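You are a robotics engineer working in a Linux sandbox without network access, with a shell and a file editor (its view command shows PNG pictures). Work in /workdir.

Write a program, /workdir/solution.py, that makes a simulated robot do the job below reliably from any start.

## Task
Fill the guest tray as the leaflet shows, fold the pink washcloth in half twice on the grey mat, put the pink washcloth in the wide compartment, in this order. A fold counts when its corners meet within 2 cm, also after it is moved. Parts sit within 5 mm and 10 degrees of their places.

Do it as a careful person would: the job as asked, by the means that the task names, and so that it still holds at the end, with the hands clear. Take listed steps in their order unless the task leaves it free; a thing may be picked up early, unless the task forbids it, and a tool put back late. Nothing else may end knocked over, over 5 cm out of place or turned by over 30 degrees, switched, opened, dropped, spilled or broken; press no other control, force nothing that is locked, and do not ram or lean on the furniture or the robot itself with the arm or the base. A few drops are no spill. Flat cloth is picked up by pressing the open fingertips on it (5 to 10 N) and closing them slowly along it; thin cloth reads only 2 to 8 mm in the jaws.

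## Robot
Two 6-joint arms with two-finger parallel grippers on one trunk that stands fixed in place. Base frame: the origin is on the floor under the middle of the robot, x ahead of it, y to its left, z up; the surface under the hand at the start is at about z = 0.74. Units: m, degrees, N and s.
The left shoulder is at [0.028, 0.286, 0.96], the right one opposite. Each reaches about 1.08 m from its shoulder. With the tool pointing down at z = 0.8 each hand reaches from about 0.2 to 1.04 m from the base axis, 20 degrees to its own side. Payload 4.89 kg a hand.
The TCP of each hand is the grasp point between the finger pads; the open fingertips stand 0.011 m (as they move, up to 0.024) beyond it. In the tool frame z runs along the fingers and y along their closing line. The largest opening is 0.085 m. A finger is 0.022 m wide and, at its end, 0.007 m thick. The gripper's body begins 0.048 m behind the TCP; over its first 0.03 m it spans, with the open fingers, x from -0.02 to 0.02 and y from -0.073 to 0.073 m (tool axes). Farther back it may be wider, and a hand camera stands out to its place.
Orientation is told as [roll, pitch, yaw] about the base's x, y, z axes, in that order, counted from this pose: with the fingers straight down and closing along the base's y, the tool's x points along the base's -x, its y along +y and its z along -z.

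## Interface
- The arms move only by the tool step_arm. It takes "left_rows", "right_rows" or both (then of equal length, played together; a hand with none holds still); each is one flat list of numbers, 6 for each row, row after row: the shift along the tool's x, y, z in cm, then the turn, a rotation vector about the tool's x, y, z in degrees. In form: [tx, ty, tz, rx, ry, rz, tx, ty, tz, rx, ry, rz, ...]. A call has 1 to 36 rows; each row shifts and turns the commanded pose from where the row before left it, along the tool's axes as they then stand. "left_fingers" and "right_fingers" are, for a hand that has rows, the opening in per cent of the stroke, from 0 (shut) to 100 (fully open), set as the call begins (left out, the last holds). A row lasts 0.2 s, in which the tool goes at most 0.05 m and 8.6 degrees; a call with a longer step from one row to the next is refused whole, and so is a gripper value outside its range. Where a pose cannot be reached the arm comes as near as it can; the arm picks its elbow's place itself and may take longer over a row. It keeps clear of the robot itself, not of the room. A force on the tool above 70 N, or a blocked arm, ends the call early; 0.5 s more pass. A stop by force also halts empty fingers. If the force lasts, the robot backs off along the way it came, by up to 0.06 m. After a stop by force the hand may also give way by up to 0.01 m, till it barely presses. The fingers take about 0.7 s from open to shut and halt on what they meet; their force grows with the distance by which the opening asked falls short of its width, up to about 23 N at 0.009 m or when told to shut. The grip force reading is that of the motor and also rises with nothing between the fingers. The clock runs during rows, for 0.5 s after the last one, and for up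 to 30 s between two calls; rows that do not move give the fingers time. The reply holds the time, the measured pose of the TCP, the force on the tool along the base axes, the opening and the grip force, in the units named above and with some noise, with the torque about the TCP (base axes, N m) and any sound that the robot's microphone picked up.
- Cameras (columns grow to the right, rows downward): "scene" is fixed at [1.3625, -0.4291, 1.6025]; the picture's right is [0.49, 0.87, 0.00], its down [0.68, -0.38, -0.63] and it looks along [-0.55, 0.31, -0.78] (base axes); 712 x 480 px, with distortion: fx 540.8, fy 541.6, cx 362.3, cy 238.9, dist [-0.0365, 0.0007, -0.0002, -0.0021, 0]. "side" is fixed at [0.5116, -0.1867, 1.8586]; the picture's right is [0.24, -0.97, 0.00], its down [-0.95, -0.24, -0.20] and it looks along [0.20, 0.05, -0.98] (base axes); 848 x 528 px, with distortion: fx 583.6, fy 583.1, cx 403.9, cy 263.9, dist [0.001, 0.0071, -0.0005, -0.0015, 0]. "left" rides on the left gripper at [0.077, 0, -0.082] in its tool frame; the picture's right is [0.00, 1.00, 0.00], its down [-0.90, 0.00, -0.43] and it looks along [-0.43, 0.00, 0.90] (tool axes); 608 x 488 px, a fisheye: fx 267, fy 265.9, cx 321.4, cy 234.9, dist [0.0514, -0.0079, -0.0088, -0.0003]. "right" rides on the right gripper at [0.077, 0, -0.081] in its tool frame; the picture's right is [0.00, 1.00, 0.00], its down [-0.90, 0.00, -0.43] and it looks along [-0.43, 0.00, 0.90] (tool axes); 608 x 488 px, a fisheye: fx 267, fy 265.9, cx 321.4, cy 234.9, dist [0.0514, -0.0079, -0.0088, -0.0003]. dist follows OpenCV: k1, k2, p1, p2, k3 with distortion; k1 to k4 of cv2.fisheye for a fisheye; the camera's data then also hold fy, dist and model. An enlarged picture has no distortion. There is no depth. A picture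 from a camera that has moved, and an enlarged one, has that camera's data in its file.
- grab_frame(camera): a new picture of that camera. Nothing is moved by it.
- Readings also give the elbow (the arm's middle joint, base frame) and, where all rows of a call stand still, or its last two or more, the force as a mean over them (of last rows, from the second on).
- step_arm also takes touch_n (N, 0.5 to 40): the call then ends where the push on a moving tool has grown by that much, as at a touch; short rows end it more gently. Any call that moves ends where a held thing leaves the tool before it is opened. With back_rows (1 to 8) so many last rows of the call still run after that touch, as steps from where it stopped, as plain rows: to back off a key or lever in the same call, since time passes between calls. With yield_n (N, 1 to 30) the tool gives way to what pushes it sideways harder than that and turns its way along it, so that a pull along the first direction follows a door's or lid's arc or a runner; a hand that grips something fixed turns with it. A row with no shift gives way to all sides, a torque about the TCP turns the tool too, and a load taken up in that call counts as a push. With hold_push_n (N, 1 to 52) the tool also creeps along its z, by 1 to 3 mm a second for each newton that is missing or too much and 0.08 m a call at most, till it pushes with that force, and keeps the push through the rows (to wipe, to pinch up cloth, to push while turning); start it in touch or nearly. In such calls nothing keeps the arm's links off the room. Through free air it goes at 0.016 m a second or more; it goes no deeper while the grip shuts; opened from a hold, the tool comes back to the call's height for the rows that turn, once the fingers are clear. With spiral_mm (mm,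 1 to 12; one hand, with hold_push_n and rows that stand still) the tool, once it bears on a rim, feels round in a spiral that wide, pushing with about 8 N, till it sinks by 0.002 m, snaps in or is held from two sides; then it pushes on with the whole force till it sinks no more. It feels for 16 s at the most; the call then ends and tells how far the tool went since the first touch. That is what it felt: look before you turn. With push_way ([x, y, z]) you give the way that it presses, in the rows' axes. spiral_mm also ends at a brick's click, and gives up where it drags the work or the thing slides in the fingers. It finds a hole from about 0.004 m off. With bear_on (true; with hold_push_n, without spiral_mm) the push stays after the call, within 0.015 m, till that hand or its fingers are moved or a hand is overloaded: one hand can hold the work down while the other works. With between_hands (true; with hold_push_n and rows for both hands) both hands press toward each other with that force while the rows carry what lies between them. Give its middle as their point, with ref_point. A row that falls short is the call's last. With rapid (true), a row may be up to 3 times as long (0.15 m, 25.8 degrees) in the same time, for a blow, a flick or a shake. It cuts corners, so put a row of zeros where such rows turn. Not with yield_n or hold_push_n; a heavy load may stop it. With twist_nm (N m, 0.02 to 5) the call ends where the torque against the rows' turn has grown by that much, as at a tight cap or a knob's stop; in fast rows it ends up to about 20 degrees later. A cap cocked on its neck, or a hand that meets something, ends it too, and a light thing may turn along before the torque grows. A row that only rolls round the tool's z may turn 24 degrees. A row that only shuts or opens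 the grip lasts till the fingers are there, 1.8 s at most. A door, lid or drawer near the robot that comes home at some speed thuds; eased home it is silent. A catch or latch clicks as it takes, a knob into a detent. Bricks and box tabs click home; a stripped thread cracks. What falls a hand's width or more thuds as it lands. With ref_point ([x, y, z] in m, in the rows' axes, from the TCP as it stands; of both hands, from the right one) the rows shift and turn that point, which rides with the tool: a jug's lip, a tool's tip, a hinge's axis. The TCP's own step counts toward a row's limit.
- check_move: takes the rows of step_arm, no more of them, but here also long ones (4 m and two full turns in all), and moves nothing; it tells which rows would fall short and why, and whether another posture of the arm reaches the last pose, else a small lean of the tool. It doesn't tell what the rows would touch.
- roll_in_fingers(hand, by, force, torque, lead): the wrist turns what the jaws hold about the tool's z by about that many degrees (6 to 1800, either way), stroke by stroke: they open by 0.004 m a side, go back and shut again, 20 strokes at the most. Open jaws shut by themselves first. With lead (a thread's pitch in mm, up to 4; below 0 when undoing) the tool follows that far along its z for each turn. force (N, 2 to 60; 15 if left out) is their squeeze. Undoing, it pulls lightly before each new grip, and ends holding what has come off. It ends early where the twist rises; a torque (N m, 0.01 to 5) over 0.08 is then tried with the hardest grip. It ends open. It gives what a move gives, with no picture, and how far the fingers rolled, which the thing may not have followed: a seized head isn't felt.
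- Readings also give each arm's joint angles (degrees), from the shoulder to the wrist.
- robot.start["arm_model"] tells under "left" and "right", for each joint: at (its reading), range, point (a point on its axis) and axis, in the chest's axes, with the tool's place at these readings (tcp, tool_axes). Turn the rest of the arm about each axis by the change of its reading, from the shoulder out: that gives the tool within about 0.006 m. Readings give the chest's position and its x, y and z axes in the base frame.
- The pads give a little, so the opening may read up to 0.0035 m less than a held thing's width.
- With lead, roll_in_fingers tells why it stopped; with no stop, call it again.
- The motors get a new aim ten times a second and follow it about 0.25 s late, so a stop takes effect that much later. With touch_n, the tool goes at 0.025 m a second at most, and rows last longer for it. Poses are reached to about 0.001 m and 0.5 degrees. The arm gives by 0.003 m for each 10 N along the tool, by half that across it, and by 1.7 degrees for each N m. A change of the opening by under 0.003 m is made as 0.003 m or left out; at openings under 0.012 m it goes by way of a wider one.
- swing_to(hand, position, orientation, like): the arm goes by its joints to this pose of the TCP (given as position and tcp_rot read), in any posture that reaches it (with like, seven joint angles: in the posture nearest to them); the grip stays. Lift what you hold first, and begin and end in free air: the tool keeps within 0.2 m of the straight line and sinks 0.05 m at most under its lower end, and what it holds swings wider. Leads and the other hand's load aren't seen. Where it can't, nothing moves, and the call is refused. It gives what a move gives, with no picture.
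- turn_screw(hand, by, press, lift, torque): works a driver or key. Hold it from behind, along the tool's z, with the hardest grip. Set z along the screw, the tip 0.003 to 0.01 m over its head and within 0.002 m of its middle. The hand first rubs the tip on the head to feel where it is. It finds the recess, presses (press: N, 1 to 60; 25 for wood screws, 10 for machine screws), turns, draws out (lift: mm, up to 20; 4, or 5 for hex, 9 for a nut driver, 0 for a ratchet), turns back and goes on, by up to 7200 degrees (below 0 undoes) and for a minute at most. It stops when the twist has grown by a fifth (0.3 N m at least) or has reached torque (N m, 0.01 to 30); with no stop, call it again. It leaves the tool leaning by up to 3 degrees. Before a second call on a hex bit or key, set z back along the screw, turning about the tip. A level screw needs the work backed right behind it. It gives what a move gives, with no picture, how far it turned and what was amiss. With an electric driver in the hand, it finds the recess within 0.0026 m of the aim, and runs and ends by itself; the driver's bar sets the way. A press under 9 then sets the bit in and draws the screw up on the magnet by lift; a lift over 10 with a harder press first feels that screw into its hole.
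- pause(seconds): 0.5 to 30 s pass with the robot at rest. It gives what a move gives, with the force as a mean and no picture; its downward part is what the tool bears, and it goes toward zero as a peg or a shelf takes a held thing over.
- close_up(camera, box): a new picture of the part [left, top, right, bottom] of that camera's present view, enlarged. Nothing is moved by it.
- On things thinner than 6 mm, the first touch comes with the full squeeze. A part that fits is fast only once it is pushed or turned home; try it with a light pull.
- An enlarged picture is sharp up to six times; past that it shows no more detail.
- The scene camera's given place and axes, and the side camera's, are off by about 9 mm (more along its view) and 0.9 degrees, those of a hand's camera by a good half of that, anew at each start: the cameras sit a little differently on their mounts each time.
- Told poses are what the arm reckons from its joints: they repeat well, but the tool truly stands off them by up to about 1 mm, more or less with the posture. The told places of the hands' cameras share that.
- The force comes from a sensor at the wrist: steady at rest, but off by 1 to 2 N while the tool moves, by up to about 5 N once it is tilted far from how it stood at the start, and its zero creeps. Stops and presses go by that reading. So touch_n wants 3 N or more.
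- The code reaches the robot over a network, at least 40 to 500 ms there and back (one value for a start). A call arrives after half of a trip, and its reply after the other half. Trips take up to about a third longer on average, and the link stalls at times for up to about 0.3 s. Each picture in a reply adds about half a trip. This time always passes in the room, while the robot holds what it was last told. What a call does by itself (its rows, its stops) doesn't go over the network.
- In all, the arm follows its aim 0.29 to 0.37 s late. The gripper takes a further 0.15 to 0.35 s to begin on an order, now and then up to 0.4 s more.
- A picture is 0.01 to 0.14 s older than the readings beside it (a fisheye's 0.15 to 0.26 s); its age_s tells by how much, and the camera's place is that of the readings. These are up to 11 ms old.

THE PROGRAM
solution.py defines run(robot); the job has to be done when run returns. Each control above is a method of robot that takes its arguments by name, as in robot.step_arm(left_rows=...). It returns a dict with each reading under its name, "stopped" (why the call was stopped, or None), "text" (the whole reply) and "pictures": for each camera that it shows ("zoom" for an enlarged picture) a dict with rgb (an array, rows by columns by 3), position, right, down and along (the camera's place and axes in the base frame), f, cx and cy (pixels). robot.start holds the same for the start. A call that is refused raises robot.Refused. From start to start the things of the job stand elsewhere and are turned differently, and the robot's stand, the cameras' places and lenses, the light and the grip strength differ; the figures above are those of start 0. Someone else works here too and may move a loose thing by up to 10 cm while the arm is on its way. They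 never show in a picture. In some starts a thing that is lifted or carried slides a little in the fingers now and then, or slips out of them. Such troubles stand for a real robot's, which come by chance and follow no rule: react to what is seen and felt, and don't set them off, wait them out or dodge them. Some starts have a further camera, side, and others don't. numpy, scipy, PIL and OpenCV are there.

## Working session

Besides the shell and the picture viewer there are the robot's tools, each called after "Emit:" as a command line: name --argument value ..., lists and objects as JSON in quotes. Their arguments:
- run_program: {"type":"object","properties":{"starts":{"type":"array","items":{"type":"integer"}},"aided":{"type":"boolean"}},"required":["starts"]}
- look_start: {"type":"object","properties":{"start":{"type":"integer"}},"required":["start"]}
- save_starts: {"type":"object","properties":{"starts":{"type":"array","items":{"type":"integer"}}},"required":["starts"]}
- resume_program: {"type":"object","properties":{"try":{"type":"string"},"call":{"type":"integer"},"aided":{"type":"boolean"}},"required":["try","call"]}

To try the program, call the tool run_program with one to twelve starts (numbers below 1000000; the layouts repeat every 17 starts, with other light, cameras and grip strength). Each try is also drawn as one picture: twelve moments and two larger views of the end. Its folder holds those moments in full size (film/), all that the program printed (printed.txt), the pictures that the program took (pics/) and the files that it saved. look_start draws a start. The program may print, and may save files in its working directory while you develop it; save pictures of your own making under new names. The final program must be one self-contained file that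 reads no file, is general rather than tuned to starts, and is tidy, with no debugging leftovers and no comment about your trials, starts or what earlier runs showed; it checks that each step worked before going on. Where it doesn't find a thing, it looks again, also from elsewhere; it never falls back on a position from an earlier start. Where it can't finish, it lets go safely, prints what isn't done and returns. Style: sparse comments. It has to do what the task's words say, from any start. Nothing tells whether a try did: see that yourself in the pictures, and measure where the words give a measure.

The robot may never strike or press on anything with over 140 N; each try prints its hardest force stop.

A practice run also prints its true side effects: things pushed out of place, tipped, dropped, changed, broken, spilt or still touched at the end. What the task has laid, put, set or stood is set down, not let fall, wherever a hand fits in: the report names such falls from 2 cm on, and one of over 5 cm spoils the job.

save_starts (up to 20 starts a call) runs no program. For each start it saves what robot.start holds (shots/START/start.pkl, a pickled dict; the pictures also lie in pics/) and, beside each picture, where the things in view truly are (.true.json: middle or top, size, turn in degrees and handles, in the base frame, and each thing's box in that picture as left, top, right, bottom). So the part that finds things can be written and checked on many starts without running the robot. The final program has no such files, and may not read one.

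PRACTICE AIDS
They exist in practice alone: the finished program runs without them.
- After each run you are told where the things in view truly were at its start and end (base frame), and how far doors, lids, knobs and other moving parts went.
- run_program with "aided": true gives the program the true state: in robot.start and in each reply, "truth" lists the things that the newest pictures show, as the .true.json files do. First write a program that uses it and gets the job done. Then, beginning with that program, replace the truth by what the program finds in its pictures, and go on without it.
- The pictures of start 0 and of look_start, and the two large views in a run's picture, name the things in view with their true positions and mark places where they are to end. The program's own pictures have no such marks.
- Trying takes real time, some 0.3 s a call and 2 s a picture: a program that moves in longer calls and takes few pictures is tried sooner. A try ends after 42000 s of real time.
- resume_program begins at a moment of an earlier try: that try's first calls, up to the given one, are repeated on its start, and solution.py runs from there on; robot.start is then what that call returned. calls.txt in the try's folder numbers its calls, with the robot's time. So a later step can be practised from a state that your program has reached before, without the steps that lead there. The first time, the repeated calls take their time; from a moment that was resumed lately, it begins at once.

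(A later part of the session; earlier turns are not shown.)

Emit:
run_program --starts '[1707,1708,1709,1710,1711,1712,1713,1714,1715,1716,1717,1718]' --aided false

```text
start 1707: the program ran to its end; ended at 566 s after 264 calls; force stops 0; side effects: none; picture: runs/032_start1707/film.png
truly, at the start (base frame, m): guest tray middle [0.878, -0.219, 0.754], turned -85.0 degrees; travel shampoo bottle middle [0.671, 0.211, 0.781], turned -57.0 degrees; travel conditioner bottle middle [0.668, 0.354, 0.781], turned 1.0 degrees; travel lotion bottle middle [0.666, 0.053, 0.781], turned -99.0 degrees; nail brush middle [0.724, -0.286, 0.754], turned -94.0 degrees; lip balm middle [0.686, 0.269, 0.768], turned 94.0 degrees; rinsing cup middle [0.688, -0.022, 0.778], turned -83.0 degrees; soap dish middle [0.673, -0.101, 0.751], turned -97.0 degrees; guest soap middle [0.656, -0.187, 0.751], turned -106.0 degrees; cup lid middle [0.687, -0.434, 0.753], turned -22.0 degrees; pink washcloth middle [0.884, 0.183, 0.746], its own corners [[0.742, 0.311, 0.746], [0.754, 0.051, 0.746], [1.016, 0.059, 0.746], [1.005, 0.319, 0.746]], 100% lying open; grey mat top [0.885, 0.195, 0.743], turned -90.0 degrees; wide compartment top [0.872, -0.144, 0.746], turned -85.0 degrees
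truly, at the end (base frame, m): guest tray middle [0.878, -0.219, 0.754], turned -85.0 degrees; travel shampoo bottle middle [0.953, -0.266, 0.787], turned -112.0 degrees; travel conditioner bottle middle [0.957, -0.314, 0.787], turned -99.0 degrees; travel lotion bottle middle [0.961, -0.362, 0.787], turned -138.0 degrees; nail brush middle [0.902, -0.297, 0.76], turned -85.0 degrees; lip balm middle [0.909, -0.368, 0.774], turned 38.0 degrees; rinsing cup middle [0.833, -0.287, 0.784], turned -91.0 degrees; soap dish middle [0.838, -0.361, 0.757], turned -85.0 degrees; guest soap middle [0.838, -0.361, 0.769], turned -85.0 degrees; cup lid middle [0.833, -0.286, 0.828], turned -2.0 degrees; pink washcloth middle [0.854, -0.148, 0.759], its own corners [[0.789, -0.211, 0.758], [0.793, -0.213, 0.753], [0.8, -0.215, 0.749], [0.803, -0.209, 0.77]], 28% lying open; grey mat top [0.885, 0.195, 0.743], turned -90.0 degrees; wide compartment top [0.872, -0.144, 0.746], turned -85.0 degrees; leaflet middle [1.142, -0.114, 0.873], turned -91.0 degrees

start 1708: the program ran to its end; ended at 577 s after 270 calls; force stops 0; side effects: none; picture: runs/032_start1708/film.png
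truly, at the start (base frame, m): guest tray middle [0.918, -0.223, 0.754], turned -92.0 degrees; travel shampoo bottle middle [0.621, 0.12, 0.781], turned 113.0 degrees; travel conditioner bottle middle [0.627, 0.25, 0.781], turned -33.0 degrees; travel lotion bottle middle [0.68, 0.143, 0.781], turned 32.0 degrees; nail brush middle [0.683, -0.293, 0.754], turned -7.0 degrees; lip balm middle [0.787, 0.379, 0.768], turned 23.0 degrees; rinsing cup middle [0.655, 0.028, 0.778], turned -124.0 degrees; soap dish middle [0.71, -0.08, 0.751], turned -65.0 degrees; guest soap middle [0.678, -0.185, 0.751], turned -71.0 degrees; cup lid middle [0.742, -0.428, 0.753], turned -1.0 degrees; pink washcloth middle [0.884, 0.182, 0.746], its own corners [[0.745, 0.312, 0.746], [0.751, 0.053, 0.746], [1.014, 0.056, 0.746], [1.007, 0.316, 0.746]], 100% lying open; grey mat top [0.885, 0.195, 0.743], turned -90.0 degrees; wide compartment top [0.92, -0.147, 0.746], turned -92.0 degrees
truly, at the end (base frame, m): guest tray middle [0.917, -0.224, 0.754], turned -92.0 degrees; travel shampoo bottle middle [0.986, -0.278, 0.787], turned 52.0 degrees; travel conditioner bottle middle [0.984, -0.326, 0.787], turned -140.0 degrees; travel lotion bottle middle [0.982, -0.375, 0.787], turned 1.0 degrees; nail brush middle [0.932, -0.303, 0.76], turned -92.0 degrees; lip balm middle [0.93, -0.375, 0.774], turned -82.0 degrees; rinsing cup middle [0.863, -0.286, 0.784], turned -156.0 degrees; soap dish middle [0.861, -0.36, 0.757], turned -92.0 degrees; guest soap middle [0.862, -0.359, 0.769], turned -92.0 degrees; cup lid middle [0.865, -0.285, 0.828], turned 13.0 degrees; pink washcloth middle [0.905, -0.139, 0.758], its own corners [[0.839, -0.2, 0.759], [0.837, -0.196, 0.754], [0.844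, -0.194, 0.749], [0.849, -0.199, 0.768]], 27% lying open; grey mat top [0.885, 0.195, 0.743], turned -90.0 degrees; wide compartment top [0.92, -0.148, 0.746], turned -92.0 degrees; leaflet middle [1.15, -0.106, 0.873], turned -89.0 degrees
Looking again: the soap dish is not between the fingers

start 1709: the program ran to its end; ended at 607 s after 250 calls; force stops 0; side effects: none; picture: runs/032_start1709/film.png
truly, at the start (base frame, m): guest tray middle [0.901, -0.317, 0.754], turned -81.0 degrees; travel shampoo bottle middle [0.706, 0.145, 0.781], turned 2.0 degrees; travel conditioner bottle middle [0.683, 0.015, 0.781], turned -149.0 degrees; travel lotion bottle middle [0.698, -0.064, 0.781], turned 4.0 degrees; nail brush middle [0.693, -0.391, 0.754], turned 30.0 degrees; lip balm middle [0.629, -0.082, 0.768], turned 171.0 degrees; rinsing cup middle [0.679, -0.141, 0.778], turned -3.0 degrees; soap dish middle [0.713, -0.217, 0.751], turned -89.0 degrees; guest soap middle [0.651, -0.296, 0.751], turned -118.0 degrees; cup lid middle [0.669, -0.493, 0.753], turned 24.0 degrees; pink washcloth middle [0.887, 0.094, 0.746], its own corners [[0.746, 0.223, 0.746], [0.756, -0.037, 0.746], [1.019, -0.031, 0.746], [1.009, 0.229, 0.746]], 100% lying open; grey mat top [0.885, 0.095, 0.743], turned -90.0 degrees; wide compartment top [0.89, -0.242, 0.746], turned -81.0 degrees
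truly, at the end (base frame, m): guest tray middle [0.901, -0.318, 0.754], turned -81.0 degrees; travel shampoo bottle middle [0.978, -0.36, 0.787], turned -49.0 degrees; travel conditioner bottle middle [0.986, -0.407, 0.787], turned 144.0 degrees; travel lotion bottle middle [0.993, -0.454, 0.787], turned -16.0 degrees; nail brush middle [0.93, -0.393, 0.76], turned 99.0 degrees; lip balm middle [0.941, -0.465, 0.774], turned 150.0 degrees; rinsing cup middle [0.86, -0.387, 0.784], turned -7.0 degrees; soap dish middle [0.871, -0.461, 0.757], turned -81.0 degrees; guest soap middle [0.871, -0.461, 0.769], turned -81.0 degrees; cup lid middle [0.861, -0.388, 0.828], turned 33.0 degrees; pink washcloth middle [0.882, -0.245, 0.762], its own corners [[0.82, -0.309, 0.757], [0.824, -0.308, 0.753], [0.831, -0.309, 0.749], [0.834, -0.312, 0.77]], 26% lying open; grey mat top [0.885, 0.095, 0.743], turned -90.0 degrees; wide compartment top [0.89, -0.242, 0.746], turned -81.0 degrees; leaflet middle [1.169, -0.211, 0.873], turned -95.0 degrees

start 1710: the program ran to its end; ended at 524 s after 258 calls; force stops 0; side effects: none; picture: runs/032_start1710/film.png
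truly, at the start (base frame, m): guest tray middle [0.843, -0.342, 0.754], turned 88.0 degrees; travel shampoo bottle middle [0.65, 0.13, 0.781], turned 52.0 degrees; travel conditioner bottle middle [0.863, -0.012, 0.781], turned -127.0 degrees; travel lotion bottle middle [0.81, -0.08, 0.781], turned 118.0 degrees; nail brush middle [0.689, -0.009, 0.754], turned 6.0 degrees; lip balm middle [0.678, 0.304, 0.768], turned -77.0 degrees; rinsing cup middle [0.939, -0.09, 0.778], turned 139.0 degrees; soap dish middle [0.675, -0.087, 0.751], turned 15.0 degrees; guest soap middle [0.678, -0.205, 0.751], turned -70.0 degrees; cup lid middle [0.673, -0.333, 0.753], turned -33.0 degrees; pink washcloth middle [0.894, 0.201, 0.746], its own corners [[0.749, 0.325, 0.746], [0.767, 0.066, 0.746], [1.029, 0.081, 0.746], [1.011, 0.34, 0.746]], 100% lying open; grey mat top [0.885, 0.195, 0.743], turned -90.0 degrees; wide compartment top [0.841, -0.418, 0.746], turned 88.0 degrees
truly, at the end (base frame, m): guest tray middle [0.843, -0.342, 0.754], turned 88.0 degrees; travel shampoo bottle middle [0.775, -0.286, 0.787], turned 64.0 degrees; travel conditioner bottle middle [0.776, -0.239, 0.787], turned -84.0 degrees; travel lotion bottle middle [0.778, -0.191, 0.787], turned 116.0 degrees; nail brush middle [0.829, -0.263, 0.76], turned -91.0 degrees; lip balm middle [0.83, -0.19, 0.774], turned -110.0 degrees; rinsing cup middle [0.898, -0.28, 0.784], turned 122.0 degrees; soap dish middle [0.9, -0.205, 0.757], turned -91.0 degrees; guest soap middle [0.899, -0.205, 0.769], turned -92.0 degrees; cup lid middle [0.898, -0.28, 0.828], turned -35.0 degrees; pink washcloth middle [0.833, -0.417, 0.758], its own corners [[0.759, -0.474, 0.758], [0.763, -0.475, 0.753], [0.771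, -0.471, 0.749], [0.771, -0.472, 0.77]], 27% lying open; grey mat top [0.885, 0.195, 0.743], turned -90.0 degrees; wide compartment top [0.841, -0.418, 0.746], turned 88.0 degrees; leaflet middle [1.11, -0.213, 0.873], turned -90.0 degrees
Looking again: the nail brush is not between the fingers

start 1711: the program ran to its end; ended at 563 s after 260 calls; force stops 0; side effects: none; picture: runs/032_start1711/film.png
truly, at the start (base frame, m): guest tray middle [0.905, -0.27, 0.754], turned -88.0 degrees; travel shampoo bottle middle [0.679, 0.103, 0.781], turned -65.0 degrees; travel conditioner bottle middle [0.65, 0.287, 0.781], turned -128.0 degrees; travel lotion bottle middle [0.745, -0.063, 0.781], turned -41.0 degrees; nail brush middle [0.717, -0.271, 0.754], turned -12.0 degrees; lip balm middle [0.81, 0.331, 0.768], turned 123.0 degrees; rinsing cup middle [0.671, -0.069, 0.778], turned -78.0 degrees; soap dish middle [0.703, -0.178, 0.751], turned 54.0 degrees; guest soap middle [0.701, -0.455, 0.751], turned 116.0 degrees; cup lid middle [0.693, -0.366, 0.753], turned 86.0 degrees; pink washcloth middle [0.892, 0.155, 0.746], its own corners [[0.752, 0.285, 0.746], [0.76, 0.025, 0.746], [1.023, 0.03, 0.746], [1.014, 0.289, 0.746]], 100% lying open; grey mat top [0.885, 0.145, 0.743], turned -90.0 degrees; wide compartment top [0.903, -0.194, 0.746], turned -88.0 degrees
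truly, at the end (base frame, m): guest tray middle [0.905, -0.27, 0.754], turned -88.0 degrees; travel shampoo bottle middle [0.977, -0.32, 0.787], turned -124.0 degrees; travel conditioner bottle middle [0.979, -0.369, 0.787], turned 143.0 degrees; travel lotion bottle middle [0.979, -0.417, 0.787], turned -68.0 degrees; nail brush middle [0.926, -0.347, 0.76], turned -88.0 degrees; lip balm middle [0.928, -0.42, 0.774], turned 64.0 degrees; rinsing cup middle [0.855, -0.334, 0.784], turned -106.0 degrees; soap dish middle [0.857, -0.409, 0.757], turned 92.0 degrees; guest soap middle [0.857, -0.408, 0.769], turned 92.0 degrees; cup lid middle [0.855, -0.333, 0.828], turned 88.0 degrees; pink washcloth middle [0.894, -0.196, 0.759], its own corners [[0.824, -0.253, 0.756], [0.83, -0.258, 0.754], [0.838, -0.259, 0.749], [0.836, -0.254, 0.769]], 27% lying open; grey mat top [0.885, 0.145, 0.743], turned -90.0 degrees; wide compartment top [0.903, -0.194, 0.746], turned -88.0 degrees; leaflet middle [1.153, -0.18, 0.873], turned -93.0 degrees

start 1712: the program ran to its end; ended at 621 s after 256 calls; force stops 0; side effects: none; picture: runs/032_start1712/film.png
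truly, at the start (base frame, m): guest tray middle [0.904, -0.24, 0.754], turned 87.0 degrees; travel shampoo bottle middle [0.729, 0.015, 0.781], turned 75.0 degrees; travel conditioner bottle middle [0.713, 0.155, 0.781], turned -139.0 degrees; travel lotion bottle middle [0.691, 0.259, 0.781], turned 101.0 degrees; nail brush middle [0.739, -0.349, 0.754], turned -94.0 degrees; lip balm middle [0.747, 0.061, 0.768], turned 113.0 degrees; rinsing cup middle [0.713, -0.072, 0.778], turned -101.0 degrees; soap dish middle [0.712, -0.166, 0.751], turned -95.0 degrees; guest soap middle [0.709, -0.245, 0.751], turned -101.0 degrees; cup lid middle [0.821, -0.528, 0.753], turned -152.0 degrees; pink washcloth middle [0.937, 0.144, 0.746], its own corners [[0.796, 0.273, 0.746], [0.806, 0.013, 0.746], [1.069, 0.019, 0.746], [1.059, 0.279, 0.746]], 100% lying open; grey mat top [0.935, 0.145, 0.743], turned -90.0 degrees; wide compartment top [0.9, -0.315, 0.746], turned 87.0 degrees
truly, at the end (base frame, m): guest tray middle [0.904, -0.24, 0.754], turned 87.0 degrees; travel shampoo bottle middle [0.838, -0.183, 0.787], turned -4.0 degrees; travel conditioner bottle middle [0.839, -0.135, 0.787], turned -114.0 degrees; travel lotion bottle middle [0.843, -0.087, 0.787], turned 68.0 degrees; nail brush middle [0.891, -0.16, 0.76], turned -93.0 degrees; lip balm middle [0.894, -0.087, 0.774], turned 95.0 degrees; rinsing cup middle [0.959, -0.18, 0.784], turned -105.0 degrees; soap dish middle [0.963, -0.104, 0.757], turned -93.0 degrees; guest soap middle [0.963, -0.105, 0.769], turned -93.0 degrees; cup lid middle [0.959, -0.18, 0.828], turned -126.0 degrees; pink washcloth middle [0.888, -0.312, 0.759], its own corners [[0.821, -0.37, 0.757], [0.823, -0.369, 0.752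], [0.831, -0.373, 0.749], [0.831, -0.374, 0.77]], 27% lying open; grey mat top [0.935, 0.145, 0.743], turned -90.0 degrees; wide compartment top [0.9, -0.315, 0.746], turned 87.0 degrees; leaflet middle [1.185, -0.246, 0.873], turned -84.0 degrees
Looking again: the cup lid is not between the fingers

start 1713: the program ran to its end; ended at 684 s after 279 calls; force stops 0; side effects: none; picture: runs/032_start1713/film.png
truly, at the start (base frame, m): guest tray middle [0.879, -0.186, 0.754], turned 86.0 degrees; travel shampoo bottle middle [0.655, 0.028, 0.781], turned -21.0 degrees; travel conditioner bottle middle [0.677, 0.214, 0.781], turned 115.0 degrees; travel lotion bottle middle [0.685, 0.121, 0.781], turned -25.0 degrees; nail brush middle [0.688, -0.291, 0.754], turned -2.0 degrees; lip balm middle [0.601, 0.148, 0.768], turned -22.0 degrees; rinsing cup middle [0.686, 0.33, 0.778], turned 170.0 degrees; soap dish middle [0.692, -0.073, 0.751], turned 90.0 degrees; guest soap middle [0.657, -0.192, 0.751], turned -116.0 degrees; cup lid middle [0.701, -0.394, 0.753], turned 170.0 degrees; pink washcloth middle [0.887, 0.194, 0.746], its own corners [[0.746, 0.323, 0.746], [0.756, 0.063, 0.746], [1.019, 0.069, 0.746], [1.009, 0.329, 0.746]], 100% lying open; grey mat top [0.885, 0.195, 0.743], turned -90.0 degrees; wide compartment top [0.874, -0.262, 0.746], turned 86.0 degrees
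truly, at the end (base frame, m): guest tray middle [0.879, -0.186, 0.754], turned 86.0 degrees; travel shampoo bottle middle [0.813, -0.129, 0.787], turned 6.0 degrees; travel conditioner bottle middle [0.816, -0.081, 0.787], turned 152.0 degrees; travel lotion bottle middle [0.819, -0.033, 0.787], turned -48.0 degrees; nail brush middle [0.867, -0.106, 0.76], turned 87.0 degrees; lip balm middle [0.871, -0.035, 0.774], turned -41.0 degrees; rinsing cup middle [0.934, -0.127, 0.784], turned 136.0 degrees; soap dish middle [0.939, -0.052, 0.757], turned 87.0 degrees; guest soap middle [0.94, -0.052, 0.769], turned -94.0 degrees; cup lid middle [0.936, -0.126, 0.828], turned -163.0 degrees; pink washcloth middle [0.867, -0.262, 0.759], its own corners [[0.792, -0.316, 0.758], [0.801, -0.316, 0.753], [0.808, -0.318, 0.749], [0.803, -0.317, 0.769]], 27% lying open; grey mat top [0.885, 0.195, 0.743], turned -90.0 degrees; wide compartment top [0.874, -0.262, 0.746], turned 86.0 degrees; leaflet middle [1.159, -0.183, 0.873], turned -83.0 degrees
Looking again: stopped in row 6 (right hand): the held thing left the tool; the commanded pose is now the measured one

start 1714: the program ran to its end; ended at 639 s after 266 calls; force stops 0; side effects: none; picture: runs/032_start1714/film.png
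truly, at the start (base frame, m): guest tray middle [0.883, -0.198, 0.754], turned -85.0 degrees; travel shampoo bottle middle [0.625, 0.207, 0.781], turned -14.0 degrees; travel conditioner bottle middle [0.815, 0.039, 0.781], turned 41.0 degrees; travel lotion bottle middle [0.638, 0.427, 0.781], turned 180.0 degrees; nail brush middle [0.682, -0.226, 0.754], turned -130.0 degrees; lip balm middle [0.69, 0.267, 0.768], turned 26.0 degrees; rinsing cup middle [0.7, 0.03, 0.778], turned -173.0 degrees; soap dish middle [0.665, -0.045, 0.751], turned -87.0 degrees; guest soap middle [0.695, -0.136, 0.751], turned 71.0 degrees; cup lid middle [0.701, -0.394, 0.753], turned 31.0 degrees; pink washcloth middle [0.899, 0.26, 0.746], its own corners [[0.757, 0.387, 0.746], [0.769, 0.128, 0.746], [1.032, 0.137, 0.746], [1.019, 0.396, 0.746]], 100% lying open; grey mat top [0.885, 0.245, 0.743], turned -90.0 degrees; wide compartment top [0.877, -0.123, 0.746], turned -85.0 degrees
truly, at the end (base frame, m): guest tray middle [0.883, -0.198, 0.754], turned -85.0 degrees; travel shampoo bottle middle [0.957, -0.245, 0.787], turned -50.0 degrees; travel conditioner bottle middle [0.962, -0.293, 0.787], turned -29.0 degrees; travel lotion bottle middle [0.966, -0.34, 0.787], turned 94.0 degrees; nail brush middle [0.908, -0.276, 0.76], turned -85.0 degrees; lip balm middle [0.915, -0.348, 0.774], turned -13.0 degrees; rinsing cup middle [0.838, -0.266, 0.784], turned 160.0 degrees; soap dish middle [0.844, -0.341, 0.757], turned -85.0 degrees; guest soap middle [0.843, -0.34, 0.769], turned 95.0 degrees; cup lid middle [0.837, -0.265, 0.828], turned 51.0 degrees; pink washcloth middle [0.862, -0.123, 0.759], its own corners [[0.798, -0.186, 0.758], [0.799, -0.186, 0.753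], [0.809, -0.186, 0.749], [0.807, -0.186, 0.769]], 27% lying open; grey mat top [0.885, 0.245, 0.743], turned -90.0 degrees; wide compartment top [0.877, -0.123, 0.746], turned -85.0 degrees; leaflet middle [1.163, -0.099, 0.873], turned -95.0 degrees

start 1715: the program ran to its end; ended at 567 s after 262 calls; force stops 0; side effects: none; picture: runs/032_start1715/film.png
truly, at the start (base frame, m): guest tray middle [0.92, -0.279, 0.754], turned 72.0 degrees; travel shampoo bottle middle [0.729, 0.423, 0.781], turned 114.0 degrees; travel conditioner bottle middle [0.676, 0.025, 0.781], turned -174.0 degrees; travel lotion bottle middle [0.695, 0.109, 0.781], turned -60.0 degrees; nail brush middle [0.673, -0.188, 0.754], turned 99.0 degrees; lip balm middle [0.743, 0.283, 0.768], turned -9.0 degrees; rinsing cup middle [0.668, -0.06, 0.778], turned 173.0 degrees; soap dish middle [0.869, 0.019, 0.751], turned -14.0 degrees; guest soap middle [0.742, 0.01, 0.751], turned 92.0 degrees; cup lid middle [0.708, -0.374, 0.753], turned 121.0 degrees; pink washcloth middle [0.947, 0.233, 0.746], its own corners [[0.804, 0.359, 0.746], [0.819, 0.1, 0.746], [1.081, 0.111, 0.746], [1.066, 0.371, 0.746]], 100% lying open; grey mat top [0.935, 0.245, 0.743], turned -90.0 degrees; wide compartment top [0.897, -0.352, 0.746], turned 72.0 degrees
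truly, at the end (base frame, m): guest tray middle [0.92, -0.279, 0.754], turned 72.0 degrees; travel shampoo bottle middle [0.869, -0.207, 0.787], turned 98.0 degrees; travel conditioner bottle middle [0.884, -0.162, 0.787], turned -163.0 degrees; travel lotion bottle middle [0.899, -0.116, 0.787], turned -77.0 degrees; nail brush middle [0.927, -0.198, 0.76], turned 73.0 degrees; lip balm middle [0.949, -0.13, 0.774], turned -27.0 degrees; rinsing cup middle [0.988, -0.234, 0.784], turned 154.0 degrees; soap dish middle [1.012, -0.164, 0.757], turned -108.0 degrees; guest soap middle [1.011, -0.164, 0.769], turned -107.0 degrees; cup lid middle [0.989, -0.234, 0.828], turned 134.0 degrees; pink washcloth middle [0.884, -0.347, 0.758], its own corners [[0.804, -0.389, 0.76], [0.805, -0.394, 0.753], [0.814, -0.394, 0.749], [0.815, -0.391, 0.769]], 27% lying open; grey mat top [0.935, 0.245, 0.743], turned -90.0 degrees; wide compartment top [0.897, -0.352, 0.746], turned 72.0 degrees; leaflet middle [1.196, -0.145, 0.873], turned -91.0 degrees

start 1716: the program ran to its end; ended at 604 s after 269 calls; force stops 0; side effects: none; picture: runs/032_start1716/film.png
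truly, at the start (base frame, m): guest tray middle [0.897, -0.133, 0.754], turned -91.0 degrees; travel shampoo bottle middle [0.631, 0.213, 0.781], turned -97.0 degrees; travel conditioner bottle middle [0.687, 0.212, 0.781], turned -25.0 degrees; travel lotion bottle middle [0.675, 0.309, 0.781], turned -89.0 degrees; nail brush middle [0.677, -0.397, 0.754], turned 62.0 degrees; lip balm middle [0.646, 0.058, 0.768], turned -3.0 degrees; rinsing cup middle [0.705, 0.027, 0.778], turned -10.0 degrees; soap dish middle [0.655, -0.074, 0.751], turned 172.0 degrees; guest soap middle [0.729, -0.164, 0.751], turned -103.0 degrees; cup lid middle [0.665, -0.263, 0.753], turned -76.0 degrees; pink washcloth middle [0.894, 0.236, 0.746], its own corners [[0.754, 0.365, 0.746], [0.762, 0.106, 0.746], [1.025, 0.111, 0.746], [1.016, 0.371, 0.746]], 100% lying open; grey mat top [0.885, 0.245, 0.743], turned -90.0 degrees; wide compartment top [0.898, -0.057, 0.746], turned -91.0 degrees
truly, at the end (base frame, m): guest tray middle [0.897, -0.133, 0.754], turned -91.0 degrees; travel shampoo bottle middle [0.966, -0.187, 0.787], turned -144.0 degrees; travel conditioner bottle middle [0.964, -0.235, 0.787], turned -101.0 degrees; travel lotion bottle middle [0.963, -0.283, 0.787], turned -135.0 degrees; nail brush middle [0.913, -0.213, 0.76], turned 89.0 degrees; lip balm middle [0.911, -0.284, 0.774], turned -23.0 degrees; rinsing cup middle [0.844, -0.194, 0.784], turned -26.0 degrees; soap dish middle [0.842, -0.27, 0.757], turned -91.0 degrees; guest soap middle [0.842, -0.27, 0.769], turned -91.0 degrees; cup lid middle [0.844, -0.195, 0.828], turned -77.0 degrees; pink washcloth middle [0.884, -0.058, 0.759], its own corners [[0.813, -0.116, 0.757], [0.82, -0.119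, 0.754], [0.828, -0.117, 0.749], [0.827, -0.116, 0.769]], 27% lying open; grey mat top [0.885, 0.245, 0.743], turned -90.0 degrees; wide compartment top [0.898, -0.057, 0.746], turned -91.0 degrees; leaflet middle [1.18, -0.003, 0.873], turned -89.0 degrees
Looking again: the soap dish is not between the fingers

start 1717: the program ran to its end; ended at 530 s after 260 calls; force stops 0; side effects: none; picture: runs/032_start1717/film.png
truly, at the start (base frame, m): guest tray middle [0.858, -0.238, 0.754], turned -85.0 degrees; travel shampoo bottle middle [0.651, -0.009, 0.781], turned -52.0 degrees; travel conditioner bottle middle [0.677, 0.077, 0.781], turned -32.0 degrees; travel lotion bottle middle [0.656, 0.23, 0.781], turned 52.0 degrees; nail brush middle [0.667, -0.343, 0.754], turned 1.0 degrees; lip balm middle [0.647, 0.177, 0.768], turned 144.0 degrees; rinsing cup middle [0.676, -0.083, 0.778], turned -66.0 degrees; soap dish middle [0.657, -0.162, 0.751], turned -89.0 degrees; guest soap middle [0.679, -0.251, 0.751], turned -96.0 degrees; cup lid middle [0.762, -0.518, 0.753], turned -50.0 degrees; pink washcloth middle [0.881, 0.135, 0.746], its own corners [[0.737, 0.261, 0.746], [0.753, 0.001, 0.746], [1.015, 0.013, 0.746], [1.0, 0.273, 0.746]], 100% lying open; grey mat top [0.885, 0.145, 0.743], turned -90.0 degrees; wide compartment top [0.852, -0.162, 0.746], turned -85.0 degrees
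truly, at the end (base frame, m): guest tray middle [0.858, -0.238, 0.754], turned -85.0 degrees; travel shampoo bottle middle [0.932, -0.285, 0.787], turned -108.0 degrees; travel conditioner bottle middle [0.937, -0.334, 0.787], turned -117.0 degrees; travel lotion bottle middle [0.94, -0.381, 0.787], turned 12.0 degrees; nail brush middle [0.882, -0.316, 0.76], turned -85.0 degrees; lip balm middle [0.888, -0.387, 0.774], turned 88.0 degrees; rinsing cup middle [0.812, -0.306, 0.784], turned -91.0 degrees; soap dish middle [0.817, -0.379, 0.757], turned -86.0 degrees; guest soap middle [0.816, -0.379, 0.769], turned -85.0 degrees; cup lid middle [0.812, -0.305, 0.828], turned -30.0 degrees; pink washcloth middle [0.839, -0.161, 0.758], its own corners [[0.782, -0.228, 0.76], [0.781, -0.232, 0.754], [0.785, -0.228, 0.749], [0.795, -0.227, 0.77]], 27% lying open; grey mat top [0.885, 0.145, 0.743], turned -90.0 degrees; wide compartment top [0.852, -0.162, 0.746], turned -85.0 degrees; leaflet middle [1.159, -0.202, 0.873], turned -89.0 degrees

start 1718: the program ran to its end; ended at 576 s after 249 calls; force stops 0; side effects: none; picture: runs/032_start1718/film.png
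truly, at the start (base frame, m): guest tray middle [0.908, -0.192, 0.754], turned -92.0 degrees; travel shampoo bottle middle [0.661, 0.272, 0.781], turned -86.0 degrees; travel conditioner bottle middle [0.644, 0.076, 0.781], turned 113.0 degrees; travel lotion bottle middle [0.686, 0.171, 0.781], turned -52.0 degrees; nail brush middle [0.707, -0.242, 0.754], turned -16.0 degrees; lip balm middle [0.663, 0.226, 0.768], turned -136.0 degrees; rinsing cup middle [0.658, -0.021, 0.778], turned 76.0 degrees; soap dish middle [0.722, -0.116, 0.751], turned -113.0 degrees; guest soap middle [0.727, -0.327, 0.751], turned 83.0 degrees; cup lid middle [0.776, -0.47, 0.753], turned -48.0 degrees; pink washcloth middle [0.891, 0.183, 0.746], its own corners [[0.756, 0.316, 0.746], [0.756, 0.057, 0.746], [1.019, 0.054, 0.746], [1.018, 0.314, 0.746]], 100% lying open; grey mat top [0.885, 0.195, 0.743], turned -90.0 degrees; wide compartment top [0.911, -0.116, 0.746], turned -92.0 degrees
truly, at the end (base frame, m): guest tray middle [0.908, -0.192, 0.754], turned -92.0 degrees; travel shampoo bottle middle [0.976, -0.247, 0.787], turned -132.0 degrees; travel conditioner bottle middle [0.975, -0.296, 0.787], turned 36.0 degrees; travel lotion bottle middle [0.973, -0.343, 0.787], turned -83.0 degrees; nail brush middle [0.924, -0.271, 0.76], turned -92.0 degrees; lip balm middle [0.921, -0.344, 0.774], turned 162.0 degrees; rinsing cup middle [0.855, -0.253, 0.784], turned 59.0 degrees; soap dish middle [0.853, -0.327, 0.757], turned -92.0 degrees; guest soap middle [0.851, -0.328, 0.769], turned 88.0 degrees; cup lid middle [0.855, -0.253, 0.828], turned -31.0 degrees; pink washcloth middle [0.898, -0.116, 0.759], its own corners [[0.829, -0.172, 0.757], [0.83, -0.173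, 0.752], [0.84, -0.177, 0.749], [0.84, -0.173, 0.77]], 28% lying open; grey mat top [0.885, 0.195, 0.743], turned -90.0 degrees; wide compartment top [0.911, -0.116, 0.746], turned -92.0 degrees; leaflet middle [1.146, -0.136, 0.873], turned -90.0 degrees
```

```bash
cd /workdir && cmp solution.py final_032.py && echo same; ls runs/032_start1707 runs/032_start1707/film; cat runs/032_start17*/printed.txt | head -30; grep -l "truly" -r runs/032_start1707 | head
```

```text
same
runs/032_start1707:
calls.txt
film
film.png
pics
printed.txt
solution.py

runs/032_start1707/film:
00_0s.png
01_27s.png
02_75s.png
03_95s.png
04_124s.png
05_160s.png
06_204s.png
07_259s.png
08_321s.png
09_382s.png
10_479s.png
11_566s.png
Looking again: the soap dish is not between the fingers
Looking again: the nail brush is not between the fingers
Looking again: the cup lid is not between the fingers
Looking again: stopped in row 6 (right hand): the held thing left the tool; the commanded pose is now the measured one
Looking again: the soap dish is not between the fingers
```

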